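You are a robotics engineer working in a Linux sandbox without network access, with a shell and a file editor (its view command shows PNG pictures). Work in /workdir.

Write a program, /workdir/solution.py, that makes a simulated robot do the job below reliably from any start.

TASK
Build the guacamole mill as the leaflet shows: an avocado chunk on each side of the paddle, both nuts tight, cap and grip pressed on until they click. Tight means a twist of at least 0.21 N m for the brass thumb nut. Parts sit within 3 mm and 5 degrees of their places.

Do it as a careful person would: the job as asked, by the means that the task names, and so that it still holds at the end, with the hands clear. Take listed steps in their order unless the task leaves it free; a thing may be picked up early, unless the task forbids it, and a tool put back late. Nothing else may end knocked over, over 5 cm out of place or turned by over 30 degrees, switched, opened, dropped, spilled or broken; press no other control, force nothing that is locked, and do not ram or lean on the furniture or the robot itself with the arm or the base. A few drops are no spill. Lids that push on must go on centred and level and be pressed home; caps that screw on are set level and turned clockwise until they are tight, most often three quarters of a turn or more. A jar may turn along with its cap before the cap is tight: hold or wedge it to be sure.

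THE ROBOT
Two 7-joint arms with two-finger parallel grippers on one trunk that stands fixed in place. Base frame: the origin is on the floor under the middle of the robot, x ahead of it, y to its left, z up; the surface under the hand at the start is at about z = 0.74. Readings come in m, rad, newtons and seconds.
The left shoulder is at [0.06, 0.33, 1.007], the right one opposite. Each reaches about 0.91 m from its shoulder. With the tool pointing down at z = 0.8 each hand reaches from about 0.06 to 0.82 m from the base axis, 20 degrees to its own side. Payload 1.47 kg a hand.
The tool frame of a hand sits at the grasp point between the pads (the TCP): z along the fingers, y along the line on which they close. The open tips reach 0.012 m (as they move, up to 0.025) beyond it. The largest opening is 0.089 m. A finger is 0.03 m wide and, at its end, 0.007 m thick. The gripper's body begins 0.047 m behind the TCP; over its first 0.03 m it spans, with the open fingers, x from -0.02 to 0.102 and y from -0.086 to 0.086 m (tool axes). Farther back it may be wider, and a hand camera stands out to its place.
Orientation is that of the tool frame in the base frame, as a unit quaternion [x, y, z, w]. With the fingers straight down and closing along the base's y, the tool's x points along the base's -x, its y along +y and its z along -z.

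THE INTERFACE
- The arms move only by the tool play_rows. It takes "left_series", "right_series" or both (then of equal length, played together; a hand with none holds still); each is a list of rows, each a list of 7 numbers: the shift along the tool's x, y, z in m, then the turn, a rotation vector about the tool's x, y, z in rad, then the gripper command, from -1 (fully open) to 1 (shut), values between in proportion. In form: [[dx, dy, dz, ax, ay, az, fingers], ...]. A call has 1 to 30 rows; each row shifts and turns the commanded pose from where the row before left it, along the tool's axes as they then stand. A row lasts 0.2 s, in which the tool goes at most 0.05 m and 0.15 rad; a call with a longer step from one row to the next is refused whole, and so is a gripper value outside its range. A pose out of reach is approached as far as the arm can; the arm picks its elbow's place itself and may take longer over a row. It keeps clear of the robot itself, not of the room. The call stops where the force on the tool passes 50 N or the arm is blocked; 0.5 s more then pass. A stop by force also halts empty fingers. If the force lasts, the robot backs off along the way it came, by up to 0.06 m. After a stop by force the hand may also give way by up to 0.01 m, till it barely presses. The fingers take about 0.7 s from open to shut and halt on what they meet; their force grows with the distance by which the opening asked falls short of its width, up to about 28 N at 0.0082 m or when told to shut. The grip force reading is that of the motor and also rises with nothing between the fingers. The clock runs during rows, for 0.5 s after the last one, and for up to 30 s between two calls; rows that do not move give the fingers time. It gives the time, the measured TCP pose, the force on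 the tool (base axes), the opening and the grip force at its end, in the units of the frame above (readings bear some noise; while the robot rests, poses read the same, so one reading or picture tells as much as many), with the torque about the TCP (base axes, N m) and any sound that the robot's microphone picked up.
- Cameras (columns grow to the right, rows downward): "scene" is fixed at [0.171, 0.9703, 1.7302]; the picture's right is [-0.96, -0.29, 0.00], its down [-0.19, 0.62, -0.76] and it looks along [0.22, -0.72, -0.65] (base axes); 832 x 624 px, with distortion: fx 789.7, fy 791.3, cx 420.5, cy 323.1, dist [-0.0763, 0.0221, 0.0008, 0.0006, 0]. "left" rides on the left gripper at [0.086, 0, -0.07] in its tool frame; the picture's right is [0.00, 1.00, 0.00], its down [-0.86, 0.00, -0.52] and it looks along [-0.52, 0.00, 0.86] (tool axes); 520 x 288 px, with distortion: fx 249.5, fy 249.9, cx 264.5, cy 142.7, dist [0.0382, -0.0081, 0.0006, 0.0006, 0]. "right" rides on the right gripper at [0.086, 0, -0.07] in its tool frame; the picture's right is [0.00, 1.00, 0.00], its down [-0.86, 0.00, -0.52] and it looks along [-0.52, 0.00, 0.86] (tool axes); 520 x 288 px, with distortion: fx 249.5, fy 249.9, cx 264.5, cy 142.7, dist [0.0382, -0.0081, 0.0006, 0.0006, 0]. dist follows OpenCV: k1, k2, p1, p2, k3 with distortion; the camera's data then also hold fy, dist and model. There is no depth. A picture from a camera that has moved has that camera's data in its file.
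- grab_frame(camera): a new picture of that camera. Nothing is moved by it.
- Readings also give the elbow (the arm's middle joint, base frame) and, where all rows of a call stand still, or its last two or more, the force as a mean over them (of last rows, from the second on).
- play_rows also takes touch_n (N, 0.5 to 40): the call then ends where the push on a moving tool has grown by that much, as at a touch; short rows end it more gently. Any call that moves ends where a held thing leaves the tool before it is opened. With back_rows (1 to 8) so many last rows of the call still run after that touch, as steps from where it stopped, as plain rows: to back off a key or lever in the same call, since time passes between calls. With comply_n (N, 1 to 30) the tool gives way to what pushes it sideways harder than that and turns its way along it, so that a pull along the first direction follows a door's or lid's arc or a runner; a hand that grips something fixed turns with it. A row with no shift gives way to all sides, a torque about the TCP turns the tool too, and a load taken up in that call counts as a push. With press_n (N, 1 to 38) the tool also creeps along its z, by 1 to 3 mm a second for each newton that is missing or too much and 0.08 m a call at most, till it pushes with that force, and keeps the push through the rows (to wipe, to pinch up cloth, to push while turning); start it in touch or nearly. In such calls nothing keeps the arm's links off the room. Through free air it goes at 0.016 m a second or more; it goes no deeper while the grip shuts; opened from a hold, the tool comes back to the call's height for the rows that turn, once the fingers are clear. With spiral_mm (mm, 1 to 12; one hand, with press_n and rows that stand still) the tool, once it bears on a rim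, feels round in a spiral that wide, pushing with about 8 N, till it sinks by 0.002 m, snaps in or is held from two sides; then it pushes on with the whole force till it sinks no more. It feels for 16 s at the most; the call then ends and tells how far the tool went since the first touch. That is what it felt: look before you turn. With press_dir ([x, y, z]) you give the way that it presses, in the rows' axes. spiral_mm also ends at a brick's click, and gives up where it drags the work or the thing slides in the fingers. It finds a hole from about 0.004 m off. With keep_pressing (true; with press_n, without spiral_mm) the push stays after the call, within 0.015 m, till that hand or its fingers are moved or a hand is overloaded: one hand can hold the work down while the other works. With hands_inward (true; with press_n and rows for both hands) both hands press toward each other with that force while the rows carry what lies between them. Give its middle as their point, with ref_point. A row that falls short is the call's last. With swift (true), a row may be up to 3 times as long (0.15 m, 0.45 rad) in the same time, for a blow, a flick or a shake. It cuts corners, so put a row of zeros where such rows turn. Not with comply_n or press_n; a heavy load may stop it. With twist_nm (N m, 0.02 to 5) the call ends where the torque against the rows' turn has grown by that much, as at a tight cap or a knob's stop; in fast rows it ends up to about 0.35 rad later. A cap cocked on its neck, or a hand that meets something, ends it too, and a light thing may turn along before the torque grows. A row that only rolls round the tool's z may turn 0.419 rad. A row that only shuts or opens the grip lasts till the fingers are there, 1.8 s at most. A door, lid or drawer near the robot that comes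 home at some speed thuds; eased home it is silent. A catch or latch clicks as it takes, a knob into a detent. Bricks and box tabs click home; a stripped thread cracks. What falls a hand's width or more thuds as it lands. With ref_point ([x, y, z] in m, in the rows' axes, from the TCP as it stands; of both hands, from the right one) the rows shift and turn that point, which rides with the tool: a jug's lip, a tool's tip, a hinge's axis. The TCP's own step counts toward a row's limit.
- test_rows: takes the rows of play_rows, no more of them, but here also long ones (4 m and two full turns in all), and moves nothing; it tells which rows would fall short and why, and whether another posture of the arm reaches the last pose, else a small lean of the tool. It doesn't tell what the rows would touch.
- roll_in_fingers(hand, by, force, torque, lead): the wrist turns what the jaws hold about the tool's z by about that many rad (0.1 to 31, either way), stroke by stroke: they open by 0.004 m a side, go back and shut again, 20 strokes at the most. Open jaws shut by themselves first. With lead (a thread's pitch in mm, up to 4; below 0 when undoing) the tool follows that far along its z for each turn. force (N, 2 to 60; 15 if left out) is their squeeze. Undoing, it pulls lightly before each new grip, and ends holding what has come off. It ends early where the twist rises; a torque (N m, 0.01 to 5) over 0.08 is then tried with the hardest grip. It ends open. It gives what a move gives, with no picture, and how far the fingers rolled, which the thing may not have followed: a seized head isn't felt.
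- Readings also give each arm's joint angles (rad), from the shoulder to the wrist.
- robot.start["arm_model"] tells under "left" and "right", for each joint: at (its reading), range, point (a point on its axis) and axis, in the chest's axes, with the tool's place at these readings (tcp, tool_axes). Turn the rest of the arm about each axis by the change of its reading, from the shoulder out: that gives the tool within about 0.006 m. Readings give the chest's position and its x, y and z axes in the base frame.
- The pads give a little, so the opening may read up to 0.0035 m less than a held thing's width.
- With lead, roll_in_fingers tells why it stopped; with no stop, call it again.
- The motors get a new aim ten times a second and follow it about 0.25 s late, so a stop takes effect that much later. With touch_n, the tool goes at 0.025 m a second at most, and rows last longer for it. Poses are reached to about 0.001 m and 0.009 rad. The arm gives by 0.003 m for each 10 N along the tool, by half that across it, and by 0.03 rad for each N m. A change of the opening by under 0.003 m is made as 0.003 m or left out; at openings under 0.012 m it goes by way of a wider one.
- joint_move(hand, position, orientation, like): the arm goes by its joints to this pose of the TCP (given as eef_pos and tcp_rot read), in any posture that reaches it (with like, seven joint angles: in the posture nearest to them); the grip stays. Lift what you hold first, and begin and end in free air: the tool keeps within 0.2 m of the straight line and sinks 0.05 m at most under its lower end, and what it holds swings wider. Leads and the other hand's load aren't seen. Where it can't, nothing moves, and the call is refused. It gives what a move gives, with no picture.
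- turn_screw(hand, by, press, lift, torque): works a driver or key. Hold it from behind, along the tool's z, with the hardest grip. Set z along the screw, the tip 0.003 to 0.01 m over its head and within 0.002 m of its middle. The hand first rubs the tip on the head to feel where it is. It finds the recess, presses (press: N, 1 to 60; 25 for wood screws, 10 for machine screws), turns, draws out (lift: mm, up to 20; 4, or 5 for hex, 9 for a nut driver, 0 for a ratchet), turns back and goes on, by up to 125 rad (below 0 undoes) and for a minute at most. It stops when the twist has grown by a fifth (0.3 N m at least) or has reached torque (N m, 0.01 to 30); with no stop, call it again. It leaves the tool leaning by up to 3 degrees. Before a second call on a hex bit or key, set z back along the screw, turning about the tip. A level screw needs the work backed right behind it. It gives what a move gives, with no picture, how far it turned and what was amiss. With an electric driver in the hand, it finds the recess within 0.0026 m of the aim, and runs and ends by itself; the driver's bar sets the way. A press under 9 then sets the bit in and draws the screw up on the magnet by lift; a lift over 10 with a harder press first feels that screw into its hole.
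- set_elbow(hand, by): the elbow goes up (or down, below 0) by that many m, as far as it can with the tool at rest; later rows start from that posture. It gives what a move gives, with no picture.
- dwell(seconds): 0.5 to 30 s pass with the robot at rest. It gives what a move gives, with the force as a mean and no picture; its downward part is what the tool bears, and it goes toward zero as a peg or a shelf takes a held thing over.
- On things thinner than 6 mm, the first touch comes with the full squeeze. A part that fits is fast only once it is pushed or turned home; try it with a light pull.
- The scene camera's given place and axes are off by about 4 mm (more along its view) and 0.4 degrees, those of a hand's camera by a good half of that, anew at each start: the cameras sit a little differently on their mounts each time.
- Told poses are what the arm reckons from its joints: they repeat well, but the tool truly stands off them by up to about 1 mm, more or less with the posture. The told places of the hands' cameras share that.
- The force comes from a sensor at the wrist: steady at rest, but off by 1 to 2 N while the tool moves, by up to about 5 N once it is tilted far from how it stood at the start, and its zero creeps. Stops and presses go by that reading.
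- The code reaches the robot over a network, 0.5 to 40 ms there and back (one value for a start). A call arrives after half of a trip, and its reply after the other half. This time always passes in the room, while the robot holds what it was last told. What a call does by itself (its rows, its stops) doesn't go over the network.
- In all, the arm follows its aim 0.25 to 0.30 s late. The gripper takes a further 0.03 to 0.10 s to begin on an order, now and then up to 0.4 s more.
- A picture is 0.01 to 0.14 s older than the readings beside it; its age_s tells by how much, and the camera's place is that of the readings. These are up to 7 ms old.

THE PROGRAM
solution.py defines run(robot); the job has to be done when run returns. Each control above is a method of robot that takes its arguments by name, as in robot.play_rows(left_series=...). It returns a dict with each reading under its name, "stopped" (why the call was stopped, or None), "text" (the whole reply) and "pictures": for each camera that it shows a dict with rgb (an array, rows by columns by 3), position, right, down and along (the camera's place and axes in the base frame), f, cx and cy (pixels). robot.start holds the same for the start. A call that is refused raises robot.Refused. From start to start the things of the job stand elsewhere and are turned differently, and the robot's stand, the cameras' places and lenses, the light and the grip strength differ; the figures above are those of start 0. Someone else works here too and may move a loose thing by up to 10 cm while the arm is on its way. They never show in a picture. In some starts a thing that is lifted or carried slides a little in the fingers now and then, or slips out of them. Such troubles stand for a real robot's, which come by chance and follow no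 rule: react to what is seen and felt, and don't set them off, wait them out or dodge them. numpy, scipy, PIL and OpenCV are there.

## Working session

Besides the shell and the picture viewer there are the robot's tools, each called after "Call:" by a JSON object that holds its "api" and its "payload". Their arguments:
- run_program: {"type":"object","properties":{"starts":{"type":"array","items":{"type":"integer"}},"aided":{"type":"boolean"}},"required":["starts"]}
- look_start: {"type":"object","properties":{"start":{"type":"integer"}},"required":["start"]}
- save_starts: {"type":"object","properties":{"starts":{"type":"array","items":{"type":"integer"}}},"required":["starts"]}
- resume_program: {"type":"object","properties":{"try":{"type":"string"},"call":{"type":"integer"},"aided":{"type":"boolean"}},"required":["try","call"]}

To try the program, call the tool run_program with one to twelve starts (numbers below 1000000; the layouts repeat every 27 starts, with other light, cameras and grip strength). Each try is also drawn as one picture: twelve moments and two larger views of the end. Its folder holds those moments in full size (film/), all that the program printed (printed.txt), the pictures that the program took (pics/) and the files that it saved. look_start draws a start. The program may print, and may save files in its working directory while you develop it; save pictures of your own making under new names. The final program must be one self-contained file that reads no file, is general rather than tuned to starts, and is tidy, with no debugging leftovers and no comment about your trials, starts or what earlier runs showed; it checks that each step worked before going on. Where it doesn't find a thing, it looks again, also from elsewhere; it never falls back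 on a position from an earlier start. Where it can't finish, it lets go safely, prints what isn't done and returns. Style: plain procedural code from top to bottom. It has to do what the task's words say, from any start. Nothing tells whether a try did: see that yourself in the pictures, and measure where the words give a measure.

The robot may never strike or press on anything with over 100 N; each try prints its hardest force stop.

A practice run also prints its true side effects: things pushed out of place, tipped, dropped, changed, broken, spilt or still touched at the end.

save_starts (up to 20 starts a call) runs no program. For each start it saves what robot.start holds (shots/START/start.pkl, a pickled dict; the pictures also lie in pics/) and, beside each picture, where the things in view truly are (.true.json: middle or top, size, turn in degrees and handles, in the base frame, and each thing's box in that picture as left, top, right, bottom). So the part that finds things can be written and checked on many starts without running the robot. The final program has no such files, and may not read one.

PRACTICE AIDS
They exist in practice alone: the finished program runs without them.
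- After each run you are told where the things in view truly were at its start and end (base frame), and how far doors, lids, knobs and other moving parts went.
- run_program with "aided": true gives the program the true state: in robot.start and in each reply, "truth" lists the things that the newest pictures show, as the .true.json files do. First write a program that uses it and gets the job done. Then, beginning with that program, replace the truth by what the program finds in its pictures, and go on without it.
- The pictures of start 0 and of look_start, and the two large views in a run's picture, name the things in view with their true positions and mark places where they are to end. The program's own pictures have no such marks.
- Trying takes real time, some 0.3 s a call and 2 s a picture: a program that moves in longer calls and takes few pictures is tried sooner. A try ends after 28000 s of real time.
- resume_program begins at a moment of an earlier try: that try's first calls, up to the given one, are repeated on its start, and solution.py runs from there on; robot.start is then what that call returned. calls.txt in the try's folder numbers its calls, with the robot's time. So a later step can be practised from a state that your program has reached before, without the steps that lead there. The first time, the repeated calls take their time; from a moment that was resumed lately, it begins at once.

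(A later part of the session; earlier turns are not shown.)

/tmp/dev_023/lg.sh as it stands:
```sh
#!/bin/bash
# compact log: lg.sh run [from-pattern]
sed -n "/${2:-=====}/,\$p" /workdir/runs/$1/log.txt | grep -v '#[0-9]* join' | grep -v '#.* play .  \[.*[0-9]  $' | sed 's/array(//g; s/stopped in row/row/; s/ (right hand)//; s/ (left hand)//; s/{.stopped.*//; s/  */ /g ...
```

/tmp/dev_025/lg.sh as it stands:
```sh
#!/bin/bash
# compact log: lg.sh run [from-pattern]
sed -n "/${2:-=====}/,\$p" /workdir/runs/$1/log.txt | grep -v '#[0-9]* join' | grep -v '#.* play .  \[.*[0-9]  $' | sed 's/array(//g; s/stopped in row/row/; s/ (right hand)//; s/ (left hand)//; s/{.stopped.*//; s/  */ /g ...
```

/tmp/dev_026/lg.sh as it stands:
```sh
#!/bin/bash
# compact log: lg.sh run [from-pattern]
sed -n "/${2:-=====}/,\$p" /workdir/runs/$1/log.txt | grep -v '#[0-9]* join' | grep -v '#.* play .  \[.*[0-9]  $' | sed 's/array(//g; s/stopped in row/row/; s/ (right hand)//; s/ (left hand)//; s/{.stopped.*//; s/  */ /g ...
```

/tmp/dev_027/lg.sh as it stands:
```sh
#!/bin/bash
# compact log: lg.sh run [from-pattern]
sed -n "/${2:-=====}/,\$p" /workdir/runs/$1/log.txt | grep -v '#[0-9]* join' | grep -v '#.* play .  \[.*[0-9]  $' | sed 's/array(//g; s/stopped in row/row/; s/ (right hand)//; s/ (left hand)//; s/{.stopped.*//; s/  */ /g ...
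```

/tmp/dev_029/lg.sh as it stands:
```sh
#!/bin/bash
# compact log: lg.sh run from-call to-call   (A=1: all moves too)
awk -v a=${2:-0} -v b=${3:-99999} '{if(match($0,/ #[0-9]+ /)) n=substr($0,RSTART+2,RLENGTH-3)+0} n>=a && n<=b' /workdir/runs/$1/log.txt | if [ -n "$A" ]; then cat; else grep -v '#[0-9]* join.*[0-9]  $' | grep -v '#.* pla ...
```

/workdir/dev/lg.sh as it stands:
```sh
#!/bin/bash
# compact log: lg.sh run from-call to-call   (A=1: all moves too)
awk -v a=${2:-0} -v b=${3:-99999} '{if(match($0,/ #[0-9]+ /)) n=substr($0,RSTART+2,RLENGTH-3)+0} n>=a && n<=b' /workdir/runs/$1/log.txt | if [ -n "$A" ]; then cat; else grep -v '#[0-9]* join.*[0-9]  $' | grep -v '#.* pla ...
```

```bash
cd /workdir; ls runs | tail -30; A=1 W=190 dev/lg.sh 030_start237 270 400 | head -150
```

```text
026_start99
027_start108
027_start126
027_start134
027_start167
029_start56
029_start58
029_start62
029_start67
029_start69
029_start71
029_start74
029_start75
029_start76
029_start77
029_start78
029_start79
030_start217
030_start220
030_start222
030_start223
030_start225
030_start226
030_start229
030_start232
030_start235
030_start237
030_start238
030_start240
dry0_start18
 526.5 #270 join r [ 0.545 -0.3205 1.0382] F [-0.3, -0.5, 0.1] T [0.09, -0.02, 0.03] w 0.0886 0.0 
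 526.5 #271 look right
 530.7 #272 join r [ 0.2599 -0.3504 1.1402] F [0.1, 0.1, 0.1] T [-0.02, 0.03, 0.0] w 0.0886 0.1 
 534.1 #273 join l [0.3856 0.3244 1.0379] F [-1.2, -0.3, -0.5] T [0.06, -0.16, -0.07] w 0.0889 0.1 
 534.1 #274 look left
 539.5 #275 join l [0.445 0.239 1.0378] F [-0.5, 1.4, 0.3] T [-0.15, -0.08, 0.05] w 0.0889 0.1 
 539.5 #276 look left
 539.5 search nut [(0.91, [ 0.474 , -0.3944, 0.7589]), 0, None), (0.7, [ 0.4118, -0.1733, 0.7589]), 180, None)]
 539.5 ===== fallen nut checkpoint 276
 545.1 #277 join l [0.2591 0.5604 1.1404] F [-1.0, 1.0, 0.2] T [-0.15, -0.15, 0.02] w 0.0889 0.0 
 547.4 #278 join r [ 0.3746 -0.1729 0.999 ] F [0.1, 0.0, 0.0] T [-0.01, 0.04, 0.0] w 0.0886 0.2 
 553.9 #279 play r {'touch_n': 8} [ 0.374 -0.1729 0.8556] F [0.2, 0.2, 0.0] T [-0.03, 0.05, -0.01] w 0.0886 0.0 
 554.7 #280 play r {'touch_n': 8} [ 0.3739 -0.1734 0.8497] F [0.4, 0.3, 0.0] T [-0.03, 0.06, -0.01] w 0.0886 0.1 
 554.7 #281 look right
 554.7 close look nut [(0.91, [ 0.474 , -0.3944, 0.7589]), 0), (0.83, [ 0.4114, -0.1736, 0.7589]), 0)]
 557.3 #282 play r [ 0.3734 -0.1729 1.0004] F [0.3, 0.3, 0.1] T [-0.05, 0.06, -0.02] w 0.0886 0.0 
 559.7 #283 join r [ 0.4184 -0.1629 0.992 ] F [0.1, 0.2, 0.1] T [-0.02, 0.02, -0.01] w 0.0886 0.0 
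 566.2 #284 play r {'touch_n': 8} [ 0.4172 -0.1641 0.8474] F [0.2, 0.2, -0.2] T [-0.04, 0.04, 0.0] w 0.0886 0.2 
 567.0 #285 play r {'touch_n': 8} [ 0.4175 -0.1637 0.8435] F [0.1, 0.0, -0.3] T [0.0, 0.03, 0.0] w 0.0886 0.0 
 567.0 #286 look right
 567.0 close look nut [(0.91, [ 0.474 , -0.3944, 0.7589]), 0), (0.86, [ 0.4118, -0.1735, 0.7586]), 180)]
 567.0 to beat 0.89
 567.0 way round nut [ 0.4118 -0.1735 0.7586] 180 [ 0.0002 -0. -1. ] -25 None
 567.0 aside nut right 20.41 0.051000000000000004
 572.8 #287 play r [ 0.4173 -0.1634 1.0424] F [0.1, -0.1, -0.7] T [0.01, 0.03, 0.01] w 0.0886 0.0 
 576.8 #288 join r [ 0.4083 -0.1604 1.039 ] F [0.0, -0.2, -0.2] T [0.0, 0.0, 0.02] w 0.0886 0.1 
 583.4 #289 play r {'touch_n': 8} [ 0.4085 -0.1612 0.8896] F [-0.5, -0.1, 0.2] T [0.04, -0.02, 0.08] w 0.0886 0.1 
 586.0 #290 play r {'touch_n': 8} [ 0.4083 -0.1616 0.84 ] F [-0.3, -0.2, 0.1] T [0.03, 0.0, 0.05] w 0.0886 0.1 
 587.2 #291 play r [ 0.4083 -0.1615 0.84 ] F [-0.2, -0.2, 0.2] T [0.04, -0.01, 0.05] w 0.0504 0.0 
 587.2 #292 look right
 587.2 hover nut 0.68 [ 0.0002 -0.0001 0.0001] 180
 588.3 #293 play r [ 0.4086 -0.1613 0.8251] F [-0.4, -0.2, 0.2] T [0.04, 0.0, 0.06] w 0.0504 0.1 
 590.2 #294 play r {'touch_n': 4} [ 0.4084 -0.161 0.7998] F [-0.3, -0.2, 0.3] T [0.05, 0.01, 0.05] w 0.0504 0.1 
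 592.5 #295 play r {'touch_n': 4} [ 0.4088 -0.161 0.7814] F [-0.3, -0.7, 0.9] T [0.12, 0.02, 0.05] w 0.0504 0.0 row 7: TOUCH 
 592.5 SETBACK the fingers met something on their way to the nut 
 592.5 #296 look right
 592.5 #297 look left
 592.5 ===== test long spacer checkpoint 297
 595.2 #298 play r [ 0.4082 -0.1608 1.0315] F [-0.4, 0.0, 0.0] T [0.01, -0.03, 0.06] w 0.0504 0.0 
 598.1 #299 join r [ 0.4211 -0.2478 1.0277] F [0.3, 0.5, 0.0] T [-0.07, 0.05, -0.05] w 0.0504 0.0 
 603.7 #300 play r {'touch_n': 8} [ 0.4207 -0.2473 0.9021] F [0.3, 0.2, 0.0] T [-0.03, 0.05, -0.01] w 0.0504 0.0 
 603.7 #301 look right
 603.7 close look long spacer [(0.88, [ 0.4587, -0.2484, 0.7895]), 0), (0.87, [ 0.55 , -0.3088, 0.7895]), 0)]
 603.7 way round long spacer [ 0.4587 -0.2484 0.7895] 0 [0. 0. 1.] -2 None
 607.8 #302 play r [ 0.421 -0.2474 0.9519] F [0.2, 0.4, 0.0] T [-0.06, 0.03, -0.03] w 0.0504 0.0 
 609.2 #303 join r [ 0.4594 -0.2481 0.942 ] F [0.4, 0.2, -0.3] T [-0.04, 0.05, 0.0] w 0.0504 0.0 
 612.0 #304 play r {'touch_n': 8} [ 0.4587 -0.2484 0.8923] F [0.2, 0.1, -0.1] T [-0.01, 0.04, 0.0] w 0.0504 0.1 
 613.0 #305 play r [ 0.4586 -0.2484 0.8925] F [0.3, 0.1, -0.2] T [-0.02, 0.04, 0.01] w 0.0416 0.1 
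 613.0 #306 look right
 613.0 hover long spacer 1.0 [ 0.0001 0.0001 -0.0003] 0
 614.1 #307 play r [ 0.4591 -0.2485 0.8772] F [0.4, 0.0, 0.0] T [0.0, 0.07, 0.0] w 0.0416 0.0 
 616.0 #308 play r {'touch_n': 4} [ 0.4589 -0.2485 0.8519] F [0.1, 0.3, 0.0] T [-0.04, 0.03, 0.0] w 0.0416 0.0 
 618.0 #309 play r {'touch_n': 4} [ 0.4595 -0.2485 0.8312] F [0.1, 0.2, -0.1] T [-0.03, 0.03, 0.0] w 0.0416 0.0 
 619.2 #310 play r [ 0.4595 -0.2485 0.8313] F [0.1, 0.4, 0.0] T [-0.04, 0.04, 0.01] w 0.0192 27.9 
 619.2 #311 look right
 619.2 in hand 0.79 [ 0.0005 -0.0001 -0.0012] [-0.1 -0.4 0. ] [0.72]
 620.7 #312 play r [ 0.4592 -0.2487 0.8438] F [0.3, 0.2, -0.4] T [-0.03, 0.05, 0.0] w 0.0192 28.2 
 622.0 #313 play r [ 0.4591 -0.2487 0.8912] F [0.1, 0.1, -0.5] T [-0.03, 0.02, 0.0] w 0.0192 27.8 
 624.0 #314 play r [ 0.4588 -0.2486 1.041 ] F [0.2, 0.2, -0.6] T [-0.03, 0.03, 0.0] w 0.0192 27.8 
 625.9 #315 join r [ 0.4815 -0.1493 1.0506] F [0.1, 0.4, -0.2] T [-0.06, 0.01, 0.0] w 0.0192 27.7 
 625.9 DROP long spacer [ 0.4805 -0.1491 0.971 ] 0.4
 627.2 #316 play r [ 0.4902 -0.1104 1.0505] F [0.2, -0.1, -0.1] T [0.02, 0.02, -0.01] w 0.0399 0.0 {'heard': 'thud'}
 629.6 #317 play r [ 0.4906 -0.109 1.0501] F [0.0, 0.0, 0.1] T [0.0, 0.01, 0.0] w 0.0399 0.1 
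 632.8 #318 join r [ 0.3855 -0.0861 1.0376] F [0.8, 0.5, -0.1] T [-0.07, 0.12, 0.06] w 0.0399 0.1 
 634.0 #319 play r [ 0.3853 -0.0859 1.0377] F [0.9, 0.5, -0.2] T [-0.06, 0.13, 0.06] w 0.0889 0.1 
 634.0 #320 look right
 636.4 #321 join r [ 0.4948 -0.2356 1.0376] F [0.6, 0.6, 0.0] T [-0.07, 0.09, 0.03] w 0.0889 0.0 
 636.4 #322 look right
 642.8 #323 join r [ 0.3858 -0.2614 1.0377] F [-0.1, -0.1, -0.2] T [0.0, -0.01, 0.0] w 0.0889 0.1 
 642.8 #324 look right
 645.1 #325 join r [ 0.5451 -0.3211 1.0377] F [-0.4, 0.3, -0.1] T [-0.05, -0.04, 0.02] w 0.0889 0.0 
 645.1 #326 look right
 649.3 #327 join r [ 0.2595 -0.3495 1.14 ] F [0.4, 0.4, -0.2] T [-0.05, 0.07, -0.01] w 0.0889 0.0 
 652.7 #328 join l [0.3853 0.324 1.0373] F [-1.1, -0.2, -0.1] T [0.02, -0.14, -0.05] w 0.0889 0.1 
 652.7 #329 look left
 658.2 #330 join l [0.4456 0.2385 1.0377] F [-1.3, 1.6, 0.0] T [-0.18, -0.17, 0.11] w 0.0889 0.0 
 658.2 #331 look left
 658.2 search long spacer [(0.85, [ 0.5508, -0.3094, 0.7893]), 0, None), (0.82, [ 0.4807, -0.1495, 0.7894]), 0, None)]
 658.2 ===== fallen long spacer checkpoint 331
 663.1 #332 join l [0.2594 0.5598 1.1399] F [-1.4, 0.9, -0.2] T [-0.13, -0.21, 0.03] w 0.0889 0.0 
 665.6 #333 join r [ 0.4485 -0.1684 1.0024] F [0.5, 0.2, 0.1] T [-0.03, 0.09, 0.0] w 0.0889 0.1 
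 670.4 #334 play r {'touch_n': 8} [ 0.4483 -0.168 0.902 ] F [0.4, 0.4, 0.0] T [-0.06, 0.06, -0.01] w 0.0889 0.1 
 670.4 #335 look right
 670.4 close look long spacer [(0.91, [ 0.4805, -0.1497, 0.7895]), 0), (0.83, [ 0.5504, -0.3082, 0.7894]), 0)]
 670.4 way round long spacer [ 0.4805 -0.1497 0.7895] 0 [0.0001 0.0001 1. ] -2 None
 670.4 aside long spacer right 1.21 0.041999999999999996
 677.3 #336 play r [ 0.4481 -0.1684 1.0016] F [0.5, 0.2, 0.0] T [-0.02, 0.08, 0.01] w 0.0889 0.1 
 678.9 #337 join r [ 0.4812 -0.1503 0.9919] F [0.6, 0.4, 0.1] T [-0.06, 0.09, 0.0] w 0.0889 0.0 
 683.5 #338 play r {'touch_n': 8} [ 0.4806 -0.15 0.8916] F [0.2, 0.3, 0.0] T [-0.04, 0.04, -0.01] w 0.0889 0.2 
 684.6 #339 play r [ 0.4806 -0.15 0.8916] F [0.2, 0.4, 0.1] T [-0.06, 0.04, 0.0] w 0.042 0.1 
 684.6 #340 look right
 684.6 hover long spacer 0.99 [ 0.0002 0.0002 -0.0004] 0
 685.7 #341 play r [ 0.4808 -0.1498 0.8766] F [0.3, 0.1, 0.2] T [0.0, 0.04, 0.0] w 0.042 0.0 
 687.7 #342 play r {'touch_n': 4} [ 0.4813 -0.1498 0.8506] F [0.2, 0.4, -0.1] T [-0.06, 0.05, 0.0] w 0.042 0.1 
 689.7 #343 play r {'touch_n': 4} [ 0.4813 -0.1497 0.8305] F [0.2, 0.3, 0.1] T [-0.05, 0.04, 0.0] w 0.042 0.1 
 690.9 #344 play r [ 0.4813 -0.1497 0.8305] F [0.2, 0.3, 0.0] T [-0.04, 0.04, 0.0] w 0.0185 27.9 
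 690.9 #345 look right
 690.9 in hand 0.79 [ 0.0005 -0.0005 -0.0009] [-0.4 -0.5 0. ] [0.71]
 692.3 #346 play r [ 0.4807 -0.1498 0.8425] F [0.2, 0.1, -0.5] T [-0.02, 0.05, -0.01] w 0.0185 28.1 
 693.7 #347 play r [ 0.4811 -0.1497 0.8901] F [0.3, 0.3, -0.2] T [-0.05, 0.05, -0.01] w 0.0185 28.3 
 695.1 #348 play r [ 0.4804 -0.1498 0.9156] F [0.4, 0.2, -0.3] T [-0.03, 0.07, 0.0] w 0.0185 27.8 
 696.8 #349 join r [ 0.3052 -0.4587 0.9044] F [0.6, 0.3, -0.2] T [-0.05, 0.09, 0.0] w 0.0185 27.8 
 697.6 #350 play r [ 0.306 -0.4585 0.8803] F [0.3, 0.3, 0.0] T [-0.05, 0.04, 0.0] w 0.0185 28.1 
 697.6 #351 look right
 697.6 in hand 0.38 [-0.0004 0.0003 -0.0002] [ 0.2 0.3 -0. ] [0.32 0.18 0.19 0.13 0.27]
 700.9 #352 play r {'touch_n': 8} [ 0.3057 -0.4591 0.8305] F [0.6, 0.2, -0.4] T [-0.03, 0.09, 0.0] w 0.0185 28.4 
 702.9 #353 play r {'touch_n': 4} [ 0.3061 -0.459 0.8184] F [0.0, 0.4, 2.7] T [-0.02, 0.13, 0.0] w 0.0185 28.0 
 702.9 height -0.0006 [ 0.0003 -0.0003] False
 704.1 #354 play r [ 0.3058 -0.4591 0.8171] F [0.2, 0.2, 0.0] T [-0.03, 0.03, -0.01] w 0.0276 0.1 
 705.7 #355 play r [ 0.3057 -0.4588 0.8366] F [0.4, 0.2, 0.0] T [-0.02, 0.06, 0.0] w 0.0276 0.0 
 706.9 #356 play r [ 0.3058 -0.4588 0.8766] F [0.3, 0.2, -0.2] T [-0.02, 0.06, 0.0] w 0.0276 0.0 
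 706.9 RECOVERED long spacer
 706.9 ===== test hopper checkpoint 356
 709.0 #357 join r [ 0.2602 -0.35 1.14 ] F [0.3, 0.4, 0.0] T [-0.05, 0.04, -0.01] w 0.0276 0.1 
 711.2 #358 join l [0.334 0.395 0.9569] F [-1.2, 0.4, 0.0] T [-0.08, -0.13, -0.04] w 0.0889 0.0 
 711.2 #359 look left
 711.2 close look hopper [(0.8, [0.3666, 0.414 , 0.8177]), 0)]
 711.2 way round hopper [0.3666 0.414 0.8177] 0 [0.0003 0.0002 1. ] 4 None
 721.1 #360 join l [0.3184 0.4568 0.8845] F [-0.7, 1.1, 0.2] T [-0.15, -0.11, 0.01] w 0.0889 0.2 
 722.5 #361 play l [0.3184 0.4569 0.8844] F [-0.8, 1.1, 0.2] T [-0.16, -0.13, 0.01] w 0.0269 0.1 
 722.5 #362 look left
 722.5 hover hopper 0.59 [-0.0001 -0.0004 -0.0001] 0
 723.6 #363 play l [0.3186 0.4559 0.8692] F [-0.7, 1.0, 0.2] T [-0.14, -0.1, 0.01] w 0.0269 0.2 
 725.5 #364 play l {'touch_n': 4} [0.3186 0.4558 0.8442] F [-0.8, 0.9, 0.5] T [-0.12, -0.11, 0.02] w 0.0269 0.0 
 727.5 #365 play l {'touch_n': 4} [0.3184 0.4556 0.8236] F [-0.9, 0.8, 0.3] T [-0.12, -0.13, 0.02] w 0.0269 0.0 
 728.7 #366 play l [0.3184 0.4557 0.8247] F [-0.7, 0.7, 0.5] T [-0.1, -0.11, -0.02] w 0.0046 25.8 
 728.7 #367 look left
 728.7 in hand 0.62 [ 0.001 -0.0004 -0.0008] [ 0.2 -0.4 -0.3] [0.45]
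 730.2 #368 play l [0.3191 0.4555 0.8362] F [-0.9, 1.1, -1.4] T [-0.09, -0.06, 0.01] w 0.0046 26.1 
 731.5 #369 play l [0.3183 0.4558 0.8845] F [-0.9, 1.0, -1.2] T [-0.08, -0.05, 0.01] w 0.0046 26.2 
 733.9 #370 play l [0.3183 0.4553 1.0337] F [-1.1, 1.1, -1.5] T [-0.1, -0.1, 0.02] w 0.0046 25.9 
 735.9 #371 join l [0.445 0.103 1.0545] F [-0.7, 0.6, -1.6] T [-0.03, -0.03, 0.02] w 0.0046 26.7 
 735.9 DROP hopper [0.4923 0.0608 0.9811] 0.85
 737.3 #372 play l [0.4591 0.0659 1.0554] F [-1.2, 1.1, 0.4] T [-0.17, -0.18, 0.02] w 0.0248 0.0 {'heard': 'thud'}
 738.9 #373 play l [0.459 0.0664 1.0552] F [-1.1, 1.2, 0.4] T [-0.17, -0.16, 0.02] w 0.0248 0.1 
 741.7 #374 join l [0.2598 0.56 1.14 ] F [-1.2, 0.8, -0.1] T [-0.11, -0.19, 0.03] w 0.0248 0.0 
 744.3 #375 join r [ 0.3853 -0.0858 1.0376] F [0.8, 0.3, 0.1] T [-0.05, 0.1, 0.06] w 0.0276 0.1 
 745.4 #376 play r [ 0.3852 -0.086 1.0374] F [0.9, 0.3, 0.0] T [-0.05, 0.11, 0.06] w 0.0889 0.0 
 745.4 #377 look right
 747.8 #378 join r [ 0.4947 -0.2352 1.0375] F [0.4, 0.3, -0.3] T [-0.01, 0.06, 0.03] w 0.0889 0.1 
 747.8 #379 look right
 754.2 #380 join r [ 0.3858 -0.2614 1.0372] F [-0.2, 0.1, 0.0] T [0.01, -0.02, 0.01] w 0.0889 0.1 
 754.2 #381 look right
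 755.8 #382 join r [ 0.5457 -0.3216 1.0377] F [-0.2, 0.0, 0.0] T [0.01, -0.03, 0.01] w 0.0889 0.0 
 755.8 #383 look right
 759.1 #384 join r [ 0.2599 -0.35 1.1397] F [0.2, 0.3, -0.2] T [-0.04, 0.02, -0.01] w 0.0889 0.0 
 762.5 #385 join l [0.3854 0.3238 1.038 ] F [-0.9, 0.1, -0.3] T [0.0, -0.13, -0.03] w 0.0248 0.1 
 763.7 #386 play l [0.3856 0.3236 1.038 ] F [-0.9, -0.1, -0.5] T [0.03, -0.11, -0.03] w 0.0889 0.1 
 763.7 #387 look left
 769.1 #388 join l [0.4453 0.2382 1.0379] F [-0.8, 1.6, -0.1] T [-0.19, -0.11, 0.08] w 0.0889 0.0 
```

```bash
cd /workdir; grep -n "SETBACK\|RECOVERED\|DROP" runs/030_*/log.txt | cut -c1-220
```

```text
runs/030_start217/log.txt:87: 118.5 DROP crank [0.4644 0.0159 0.982 ] 0.45
runs/030_start217/log.txt:119: 166.7 SETBACK there is no way to move the crank aside 
runs/030_start217/log.txt:147: 211.3 DROP chunk [ 0.5094 -0.1554  0.8972] 0.42
runs/030_start217/log.txt:198: 288.9 RECOVERED chunk
runs/030_start217/log.txt:223: 312.3 DROP nut [ 0.5593 -0.3629  0.8872] 0.11
runs/030_start217/log.txt:254: 378.1 SETBACK FALLEN NOT FOUND 
runs/030_start217/log.txt:278: 402.8 DROP long spacer [ 0.5038 -0.2461  0.9829] 0.51
runs/030_start217/log.txt:328: 476.5 RECOVERED long spacer
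runs/030_start217/log.txt:335: 481.0 SETBACK no plan for the test 
runs/030_start217/log.txt:362: 543.8 DROP bridge [ 0.5051 -0.0407  0.9813] 0.51
runs/030_start217/log.txt:395: 613.1 SETBACK FALLEN NOT FOUND 
runs/030_start217/log.txt:404: 621.6 SETBACK no plan for the test 
runs/030_start217/log.txt:437: 686.3 DROP cap [ 0.4328 -0.0362  0.9698] 0.4
runs/030_start217/log.txt:466: 739.8 SETBACK there is no way to move the cap aside 
runs/030_start217/log.txt:487: 762.1 DROP chunk [ 0.5845 -0.104   0.9836] 0.85
runs/030_start217/log.txt:544: 866.5 SETBACK no clear route for the right hand 
runs/030_start217/log.txt:549: 866.5 SETBACK no clear route for the right hand 
runs/030_start217/log.txt:553: 866.5 SETBACK no clear route for the right hand 
runs/030_start217/log.txt:559: 870.0 SETBACK no clear route for the right hand 
runs/030_start217/log.txt:564: 870.0 SETBACK no clear route for the right hand 
runs/030_start217/log.txt:569: 870.0 SETBACK no clear route for the right hand 
runs/030_start217/log.txt:573: 870.0 SETBACK no clear route for the right hand 
runs/030_start217/log.txt:578: 870.0 SETBACK no clear route for the right hand 
runs/030_start220/log.txt:462: 569.3 DROP bridge [ 0.5199 -0.1084  0.9823] 0.77
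runs/030_start220/log.txt:516: 654.8 RECOVERED bridge
runs/030_start220/log.txt:549: 707.0 DROP cap [ 0.4424 -0.0203  0.9808] 0.86
runs/030_start220/log.txt:579: 752.4 SETBACK there is no way to move the cap aside 
runs/030_start220/log.txt:606: 789.8 DROP crank [0.4501 0.0081 0.9805] 0.92
runs/030_start220/log.txt:632: 838.9 SETBACK FALLEN NOT FOUND 
runs/030_start220/log.txt:657: 876.2 DROP chunk [ 0.4248 -0.0925  0.9818] 0.54
runs/030_start220/log.txt:721: 971.9 RECOVERED chunk
runs/030_start222/log.txt:254: 336.9 SETBACK the right hand was stopped (right hand): the held thing left the tool; the commanded pose is now the measured one 
runs/030_start222/log.txt:464: 606.1 DROP bridge [ 0.4983 -0.2383  0.983 ] 0.77
runs/030_start222/log.txt:497: 665.7 SETBACK there is no way to move the bridge aside 
runs/030_start222/log.txt:524: 713.3 SETBACK no plan for the test 
runs/030_start222/log.txt:551: 759.3 DROP crank [ 0.4308 -0.1372  0.9814] 0.86
runs/030_start222/log.txt:577: 811.6 SETBACK FALLEN NOT FOUND 
runs/030_start222/log.txt:602: 847.3 DROP chunk [ 0.4445 -0.1695  0.9812] 0.92
runs/030_start222/log.txt:640: 910.4 SETBACK there is no way to move the chunk aside 
runs/030_start223/log.txt:406: 492.9 DROP bridge [ 0.6092 -0.1095  0.9834] 0.77
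runs/030_start223/log.txt:466: 590.2 RECOVERED bridge
runs/030_start223/log.txt:495: 626.1 DROP cap [ 0.5848 -0.0761  0.982 ] 0.86
runs/030_start223/log.txt:521: 673.8 SETBACK FALLEN NOT FOUND 
runs/030_start223/log.txt:547: 709.0 DROP crank [ 0.5997 -0.0415  0.9821] 0.92
runs/030_start223/log.txt:573: 763.2 SETBACK FALLEN NOT FOUND 
runs/030_start223/log.txt:599: 804.5 DROP chunk [ 0.5721 -0.1439  0.9822] 0.54
runs/030_start223/log.txt:664: 913.7 RECOVERED chunk
runs/030_start225/log.txt:403: 487.1 DROP bridge [ 0.5981 -0.1255  0.9824] 0.77
runs/030_start225/log.txt:457: 574.2 RECOVERED bridge
runs/030_start225/log.txt:485: 611.4 DROP cap [ 0.5315 -0.0653  0.9825] 0.86
runs/030_start225/log.txt:513: 654.2 SETBACK there is no way to move the cap aside 
runs/030_start225/log.txt:540: 693.3 DROP crank [ 0.5473 -0.0541  0.9818] 0.92
runs/030_start225/log.txt:566: 747.5 SETBACK FALLEN NOT FOUND 
runs/030_start225/log.txt:591: 786.5 DROP chunk [ 0.5217 -0.1554  0.9813] 0.54
runs/030_start225/log.txt:656: 894.7 RECOVERED chunk
runs/030_start225/log.txt:678: 917.9 DROP short spacer [ 0.5037 -0.2967  0.9822] 0.45
runs/030_start225/log.txt:729: 997.5 RECOVERED short spacer
runs/030_start226/log.txt:413: 508.6 DROP bridge [ 0.6224 -0.2143  0.9826] 0.77
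runs/030_start226/log.txt:439: 549.5 SETBACK there is no way to move the bridge aside 
runs/030_start226/log.txt:469: 587.5 DROP cap [ 0.5825 -0.1135  0.9815] 0.86
runs/030_start226/log.txt:499: 628.5 SETBACK there is no way to move the cap aside 
runs/030_start226/log.txt:526: 668.1 DROP crank [ 0.5977 -0.091   0.9806] 0.92
runs/030_start226/log.txt:552: 723.0 SETBACK FALLEN NOT FOUND 
runs/030_start226/log.txt:561: 737.4 SETBACK no plan for the test 
runs/030_start226/log.txt:582: 765.2 DROP short spacer [ 0.5203 -0.2315  0.9823] 0.54
runs/030_start226/log.txt:607: 805.9 SETBACK there is no way to move the short spacer aside 
runs/030_start226/log.txt:625: 827.3 SETBACK no plan for the test 
runs/030_start226/log.txt:654: 866.3 DROP nut [ 0.5417 -0.2853  0.9836] 0.45
runs/030_start226/log.txt:680: 916.7 SETBACK FALLEN NOT FOUND 
runs/030_start229/log.txt:86: 114.5 DROP crank [0.4115 0.0563 0.9809] 0.45
runs/030_start229/log.txt:118: 172.6 SETBACK there is no way to move the crank aside 
runs/030_start229/log.txt:146: 219.2 DROP chunk [ 0.4615 -0.1158  0.9002] 0.42
runs/030_start229/log.txt:177: 269.3 SETBACK there is no way to move the chunk aside 
runs/030_start229/log.txt:200: 291.3 DROP paddle [ 0.4388 -0.3058  0.8874] 0.11
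runs/030_start229/log.txt:232: 347.1 SETBACK there is no way to move the paddle aside 
runs/030_start229/log.txt:257: 374.1 DROP nut [ 0.4302 -0.1955  0.9831] 0.51
runs/030_start229/log.txt:289: 428.7 SETBACK there is no way to move the nut aside 
runs/030_start229/log.txt:310: 451.7 DROP long spacer [ 0.4241 -0.1533  0.9822] 0.51
runs/030_start229/log.txt:365: 553.0 RECOVERED long spacer
runs/030_start229/log.txt:387: 584.4 DROP hopper [0.4141 0.2474 0.9712] 0.4
runs/030_start229/log.txt:420: 654.0 SETBACK FALLEN NOT FOUND 
runs/030_start229/log.txt:447: 696.3 DROP bridge [ 0.4962 -0.0014  0.9837] 0.85
runs/030_start229/log.txt:478: 758.6 SETBACK FALLEN NOT FOUND 
runs/030_start229/log.txt:487: 768.7 SETBACK no plan for the test 
runs/030_start229/log.txt:517: 818.0 DROP cap [0.445  0.0175 0.9812] 0.69
runs/030_start229/log.txt:546: 866.2 SETBACK there is no way to move the cap aside 
runs/030_start229/log.txt:583: 923.8 DROP chunk [ 0.3879 -0.157   0.8992] 0.21
runs/030_start229/log.txt:629: 999.6 SETBACK the chunk does not sit in the fingers as it should 
runs/030_start232/log.txt:229: 286.4 SETBACK there is no way to move the grip aside 
runs/030_start232/log.txt:245: 302.4 SETBACK there is no way to move the grip aside 
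runs/030_start232/log.txt:261: 318.5 SETBACK there is no way to move the grip aside 
runs/030_start232/log.txt:277: 333.6 SETBACK there is no way to move the grip aside 
runs/030_start232/log.txt:304: 372.7 DROP bridge [ 0.5379 -0.0488  0.9814] 0.77
runs/030_start232/log.txt:335: 434.9 SETBACK FALLEN NOT FOUND 
runs/030_start232/log.txt:366: 478.8 DROP cap [ 0.539  -0.0694  0.9807] 0.86
runs/030_start232/log.txt:396: 525.2 SETBACK there is no way to move the cap aside 
runs/030_start232/log.txt:422: 560.5 DROP crank [ 0.5503 -0.0415  0.9808] 0.92
runs/030_start232/log.txt:453: 628.4 SETBACK FALLEN NOT FOUND 
runs/030_start232/log.txt:480: 670.6 DROP chunk [ 0.4909 -0.1429  0.9813] 0.54
runs/030_start232/log.txt:511: 736.6 SETBACK FALLEN NOT FOUND 
runs/030_start232/log.txt:533: 762.9 DROP short spacer [ 0.4507 -0.2111  0.9827] 0.45
runs/030_start232/log.txt:582: 838.5 RECOVERED short spacer
runs/030_start232/log.txt:595: 854.4 SETBACK no plan for the test 
runs/030_start232/log.txt:620: 885.8 DROP nut [ 0.4537 -0.2784  0.8978] 0.42
runs/030_start232/log.txt:676: 980.5 RECOVERED nut
runs/030_start235/log.txt:86: 110.2 DROP crank [ 0.4635 -0.0443  0.9812] 0.45
runs/030_start235/log.txt:118: 158.0 SETBACK there is no way to move the crank aside 
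runs/030_start235/log.txt:142: 192.2 SETBACK the right hand was stopped in row 2 (right hand): the held thing left the tool; the commanded pose is now the measured one 
runs/030_start235/log.txt:184: 240.6 DROP paddle [ 0.5163 -0.3003  0.8981] 0.42
runs/030_start235/log.txt:235: 315.2 RECOVERED paddle
runs/030_start235/log.txt:259: 336.9 DROP nut [ 0.3892 -0.4123  0.887 ] 0.11
runs/030_start235/log.txt:311: 411.0 RECOVERED nut
runs/030_start235/log.txt:330: 431.3 DROP long spacer [ 0.5747 -0.3082  0.9825] 0.51
runs/030_start235/log.txt:361: 493.7 SETBACK FALLEN NOT FOUND 
runs/030_start235/log.txt:370: 501.4 SETBACK no plan for the test 
runs/030_start235/log.txt:397: 562.5 DROP bridge [ 0.5084 -0.1004  0.9815] 0.51
runs/030_start235/log.txt:429: 627.0 SETBACK FALLEN NOT FOUND 
runs/030_start235/log.txt:438: 636.0 SETBACK no plan for the test 
runs/030_start235/log.txt:471: 692.6 DROP cap [ 0.4354 -0.1185  0.9697] 0.4
runs/030_start235/log.txt:531: 800.1 RECOVERED cap
runs/030_start235/log.txt:555: 835.9 DROP chunk [ 0.552  -0.1302  0.9818] 0.85
runs/030_start235/log.txt:586: 898.4 SETBACK FALLEN NOT FOUND 
runs/030_start235/log.txt:596: 908.9 SETBACK no plan for the test 
runs/030_start237/log.txt:88: 101.7 DROP grip [ 0.3748 -0.0145  0.9813] 0.45
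runs/030_start237/log.txt:121: 155.5 SETBACK there is no way to move the grip aside 
runs/030_start237/log.txt:149: 199.9 DROP crank [0.4084 0.058  0.8969] 0.42
runs/030_start237/log.txt:185: 257.6 SETBACK the fingers met something on their way to the crank 
runs/030_start237/log.txt:214: 300.8 DROP chunk [ 0.4324 -0.1786  0.8851] 0.11
runs/030_start237/log.txt:268: 381.1 RECOVERED chunk
runs/030_start237/log.txt:288: 401.3 DROP paddle [ 0.4728 -0.1676  0.983 ] 0.51
runs/030_start237/log.txt:339: 482.7 RECOVERED paddle
runs/030_start237/log.txt:363: 507.7 DROP nut [ 0.4397 -0.1952  0.9821] 0.51
runs/030_start237/log.txt:407: 592.5 SETBACK the fingers met something on their way to the nut 
runs/030_start237/log.txt:433: 625.9 DROP long spacer [ 0.4805 -0.1491  0.971 ] 0.4
runs/030_start237/log.txt:484: 706.9 RECOVERED long spacer
runs/030_start237/log.txt:505: 735.9 DROP hopper [0.4923 0.0608 0.9811] 0.85
runs/030_start237/log.txt:538: 797.3 SETBACK there is no way to move the hopper aside 
runs/030_start237/log.txt:563: 839.8 DROP bridge [ 0.4278 -0.0001  0.8505] 0.28
runs/030_start237/log.txt:620: 938.1 RECOVERED bridge
runs/030_start238/log.txt:414: 531.8 DROP bridge [ 0.5596 -0.2107  0.982 ] 0.77
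runs/030_start238/log.txt:474: 627.5 RECOVERED bridge
runs/030_start238/log.txt:489: 644.3 SETBACK no plan for the test 
runs/030_start238/log.txt:514: 676.6 DROP crank [ 0.539  -0.1356  0.9818] 0.86
runs/030_start238/log.txt:540: 730.2 SETBACK FALLEN NOT FOUND 
runs/030_start238/log.txt:566: 774.2 DROP chunk [ 0.5591 -0.1668  0.9816] 0.92
runs/030_start238/log.txt:592: 826.3 SETBACK FALLEN NOT FOUND 
runs/030_start238/log.txt:614: 852.5 DROP short spacer [ 0.5453 -0.3397  0.9829] 0.54
runs/030_start238/log.txt:665: 929.5 RECOVERED short spacer
runs/030_start240/log.txt:413: 502.8 SETBACK the right hand was stopped in row 1 (right hand): the held thing left the tool; the commanded pose is now the measured one 
runs/030_start240/log.txt:460: 572.6 DROP cap [ 0.4782 -0.0764  0.9829] 0.86
runs/030_start240/log.txt:491: 624.2 SETBACK there is no way to move the cap aside 
runs/030_start240/log.txt:518: 663.1 DROP crank [ 0.4948 -0.0511  0.9816] 0.92
runs/030_start240/log.txt:544: 716.9 SETBACK FALLEN NOT FOUND 
runs/030_start240/log.txt:570: 759.3 DROP chunk [ 0.4673 -0.1519  0.9819] 0.54
runs/030_start240/log.txt:634: 859.5 RECOVERED chunk
runs/030_start240/log.txt:653: 878.1 DROP short spacer [ 0.5413 -0.2492  0.9813] 0.45
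runs/030_start240/log.txt:704: 958.5 RECOVERED short spacer
```

```bash
cd /workdir; A=1 W=200 dev/lg.sh 030_start217 0 999 | sed -n 515,552p; echo ------; A=1 W=200 dev/lg.sh 030_start235 0 999 | sed -n 128,144p; echo -----;  A=1 W=200 dev/lg.sh 030_start232 0 999 | sed -n 1,24p | cut -c1-100; ls runs/030_start232/ck* runs/030_start217/ck*
```

```text
 825.5 #390 look right
 825.5 search chunk [(0.85, [ 0.398 , -0.2394, 0.7669]), 1, True), (0.55, [ 0.5844, -0.1085, 0.7894]), 2, True)]
 825.5 ===== fallen chunk checkpoint 390
 830.2 #391 play r [0.5626 0.0244 1.0039] F [0.4, -0.2, 1.2] T [0.04, 0.07, -0.01] w 0.0883 0.0 
 832.7 #392 join r [ 0.6166 -0.1274 0.9614] F [0.3, -0.7, 2.1] T [-0.01, -0.12, -0.03] w 0.0883 0.1 
 836.5 #393 play r {'touch_n': 8} [ 0.6167 -0.1272 0.8867] F [0.3, -0.5, 2.1] T [-0.04, -0.13, -0.01] w 0.0883 0.0 
 836.5 #394 look right
 836.5 close look chunk [(0.85, [ 0.399 , -0.2396, 0.7671]), 1)]
 839.6 #395 play r [ 0.6171 -0.1272 0.9609] F [0.1, -0.5, 1.4] T [-0.02, -0.1, -0.02] w 0.0883 0.0 
 842.8 #396 join r [ 0.6187 -0.0888 1.036 ] F [0.6, -0.2, 1.8] T [0.03, 0.07, -0.02] w 0.0883 0.0 
 848.6 #397 play r {'touch_n': 8} [ 0.6179 -0.0893 0.9102] F [0.6, 0.0, 1.5] T [0.01, 0.06, -0.01] w 0.0883 0.0 
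 848.6 #398 look right
 848.6 close look chunk [(0.84, [ 0.399 , -0.2396, 0.7671]), 1)]
 848.6 to beat 0
 848.6 askew [(0.64, 0.51, [ 0.584 , -0.1086, 0.7901]), 3), (0.59, 0.44, [ 0.5795, -0.1085, 0.7842]), 29), (0.58, 0.49, [ 0.5821, -0.1086, 0.7705]), 77), (0.65, 0.53, [ 0.584 , -0.1085, 0.7905]), 4)]
 848.6 way round chunk [ 0.584 -0.1085 0.7905] 4 [-0.0213 -0.0638 0.9977] 170 True
 848.6 aside chunk right 8.35 0.064
 856.6 #399 join r [ 0.6003 -0.1129 0.8726] F [0.6, -1.2, 1.9] T [0.1, -0.09, -0.07] w 0.0883 0.0 
 857.5 #400 play r [ 0.6004 -0.1133 0.8731] F [0.4, -0.7, 1.8] T [0.03, -0.09, -0.03] w 0.0637 0.0 
 857.5 #401 look right
 857.5 hover chunk 0.52 [ 0.0004 -0.0005 0.0004] 4
 858.7 #402 play r [ 0.5991 -0.1137 0.8593] F [0.4, -0.8, 1.7] T [0.05, -0.09, -0.03] w 0.0637 0.2 
 860.6 #403 play r {'touch_n': 4} [ 0.5992 -0.1132 0.8337] F [0.5, -0.7, 1.8] T [0.03, -0.08, -0.02] w 0.0637 0.0 
 862.6 #404 play r {'touch_n': 4} [ 0.5997 -0.1135 0.8136] F [0.4, -0.7, 1.8] T [0.03, -0.09, -0.03] w 0.0637 0.1 
 863.8 #405 play r [ 0.5996 -0.1134 0.8147] F [0.8, -0.6, 3.5] T [0.07, -0.11, -0.05] w 0.0412 3.2 
 863.8 #406 look right
 863.8 in hand 0.27 [-0.0001 -0. -0.0013] [ 0. 0. -0.] [0.1]
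 865.1 #407 play r [ 0.5993 -0.1135 0.8253] F [0.2, -0.8, 1.4] T [0.05, -0.11, -0.05] w 0.0412 3.7 
 866.5 #408 play r [ 0.5995 -0.1136 0.8735] F [0.4, -0.6, 1.1] T [0.03, -0.07, -0.02] w 0.0412 3.3 
 866.5 SETBACK no clear route for the right hand 
 866.5 #409 look right
 866.5 #410 look left
 866.5 #411 look right
 866.5 in hand 0.63 [-0. 0.0003 -0.0014] [ 0.4 -0.1 -0.1] [ 0.49 0.39 -0.01 -0.03 0.41]
 866.5 SETBACK no clear route for the right hand 
 866.5 #412 look right
 866.5 #413 look left
 866.5 ===== test bowl checkpoint 413
------
 175.6 #82 play r [ 0.4398 -0.3194 0.9876] F [-0.1, 0.7, 0.3] T [-0.1, 0.0, -0.06] w 0.0889 0.0 
 177.4 #83 join r [ 0.473 -0.3 1. ] F [0.5, -0.2, -0.3] T [0.03, 0.07, 0.0] w 0.0889 0.1 
 184.0 #84 play r {'touch_n': 8} [ 0.4724 -0.3002 0.8552] F [0.2, 0.3, 0.0] T [-0.04, 0.02, 0.01] w 0.0889 0.0 
 184.7 #85 play r {'touch_n': 8} [ 0.472 -0.3004 0.8506] F [0.2, 0.3, 0.0] T [-0.04, 0.02, 0.02] w 0.0889 0.1 
 185.8 #86 play r [ 0.472 -0.3004 0.8506] F [0.0, 0.3, 0.0] T [-0.03, 0.01, 0.02] w 0.064 0.0 
 185.8 #87 look right
 185.8 hover chunk 0.92 [ 0.0002 -0.0004 -0.0002] 0
 186.8 #88 play r [ 0.4729 -0.3004 0.8352] F [0.2, 0.4, -0.4] T [-0.06, 0.03, 0.02] w 0.064 0.1 
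 188.7 #89 play r {'touch_n': 4} [ 0.4722 -0.3004 0.8102] F [0.2, 0.7, 0.0] T [-0.1, 0.02, 0.01] w 0.064 0.0 
 190.7 #90 play r {'touch_n': 4} [ 0.4718 -0.3006 0.7898] F [0.0, 0.3, 0.1] T [-0.04, 0.0, 0.02] w 0.064 0.0 
 191.6 #91 play r [ 0.4717 -0.3006 0.7903] F [0.2, 0.3, 0.3] T [-0.02, 0.02, 0.02] w 0.0385 22.1 
 191.6 #92 look right
 191.6 in hand 0.34 [ 0.0001 0.0001 -0. ] [ 0.1 -0. -0. ] [0.23]
 192.2 #93 play r [ 0.4716 -0.3006 0.7939] F [-0.4, 0.2, 0.0] T [-0.03, -0.06, 0.01] w 0.0399 0.6 row 2: the held thing left the tool 
 192.2 SETBACK the right hand was row 2: the held thing left the tool; the commanded pose is now the measured one 
 192.2 #94 look right
 192.2 #95 look left
-----
 1.2 #1 play l [0.4517 0.1022 1.0793] F [0.5, 0.2, -0.2] T [-0.03, 0.06, -0.01] w 0.0889 0.0 
 4.8 #2 join l [0.2593 0.5598 1.1399] F [0.1, -0.1, -0.1] T [0.02, 0.01, 0.0] w 0.0889 0.1 
 7.0 #3 join r [ 0.5001 -0.1168 1.1154] F [0.5, -0.7, -0.8] T [0.15, 0.09, 0.05] w 0.0889 0.1 
 7.0 #4 look right
 10.0 #5 join r [ 0.4333 -0.1356 1.0376] F [0.3, -0.5, -0.9] T [0.15, 0.07, 0.03] w 0.0889 0.0 
 10.0 #6 look right
 12.1 #7 join r [ 0.5434 -0.2851 1.0378] F [0.3, -0.7, -1.0] T [0.17, 0.07, 0.04] w 0.0889 0.0 
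 12.1 #8 look right
 18.2 #9 join r [ 0.4326 -0.31 1.0379] F [-0.9, 0.8, 0.2] T [-0.1, -0.12, 0.06] w 0.0889 0.1 
 18.2 #10 look right
 19.7 #11 join r [ 0.5929 -0.3709 1.0373] F [-0.8, 0.6, 0.3] T [-0.05, -0.12, 0.05] w 0.0889 0.1 
 19.7 #12 look right
 22.7 #13 join r [ 0.2597 -0.35 1.1404] F [-0.1, -0.1, -0.2] T [0.02, -0.02, 0.01] w 0.0889 0.1 
 26.1 #14 join l [0.4348 0.2741 1.0372] F [0.3, -0.1, 0.0] T [0.0, 0.03, 0.03] w 0.0889 0.0 
 26.1 #15 look left
 31.2 #16 join l [0.4946 0.1887 1.0377] F [-0.2, 0.0, -0.1] T [-0.02, -0.02, 0.01] w 0.0889 0.0 
 31.2 #17 look left
 44.2 #18 join l [0.2596 0.5603 1.1399] F [0.2, 0.3, -0.4] T [-0.03, 0.03, -0.01] w 0.0889 0.0 
 47.2 #19 join r [ 0.3385 -0.191 0.8706] F [0.5, 1.0, -0.1] T [-0.11, 0.05, -0.07] w 0.0889 0.1 
 49.0 #20 play r {'touch_n': 8} [ 0.3383 -0.1913 0.8452] F [0.3, 0.8, 0.0] T [-0.09, 0.05, -0.06] w 
 49.0 #21 look right
 49.0 close look cap [(0.93, [ 0.3759, -0.1916, 0.761 ]), 0)]
 52.0 #22 join r [ 0.3839 -0.1868 0.8396] F [-0.1, -0.3, -0.1] T [0.04, -0.02, -0.01] w 0.0889 0.0 
 52.0 #23 look right
runs/030_start217/ck034.pkl
runs/030_start217/ck068.pkl
runs/030_start217/ck078.pkl
runs/030_start217/ck114.pkl
runs/030_start217/ck139.pkl
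runs/030_start217/ck183.pkl
runs/030_start217/ck185.pkl
runs/030_start217/ck217.pkl
runs/030_start217/ck241.pkl
runs/030_start217/ck246.pkl
runs/030_start217/ck295.pkl
runs/030_start217/ck297.pkl
runs/030_start217/ck302.pkl
runs/030_start217/ck342.pkl
runs/030_start217/ck349.pkl
runs/030_start217/ck390.pkl
runs/030_start217/ck413.pkl
runs/030_start217/ck419.pkl
runs/030_start217/ck424.pkl
runs/030_start217/ck429.pkl
runs/030_start232/ck033.pkl
runs/030_start232/ck067.pkl
runs/030_start232/ck070.pkl
runs/030_start232/ck100.pkl
runs/030_start232/ck103.pkl
runs/030_start232/ck130.pkl
runs/030_start232/ck134.pkl
runs/030_start232/ck146.pkl
runs/030_start232/ck155.pkl
runs/030_start232/ck164.pkl
runs/030_start232/ck173.pkl
runs/030_start232/ck220.pkl
runs/030_start232/ck222.pkl
runs/030_start232/ck259.pkl
runs/030_start232/ck266.pkl
runs/030_start232/ck312.pkl
runs/030_start232/ck314.pkl
runs/030_start232/ck361.pkl
runs/030_start232/ck363.pkl
runs/030_start232/ck393.pkl
runs/030_start232/ck416.pkl
runs/030_start232/ck424.pkl
runs/030_start232/ck455.pkl
```

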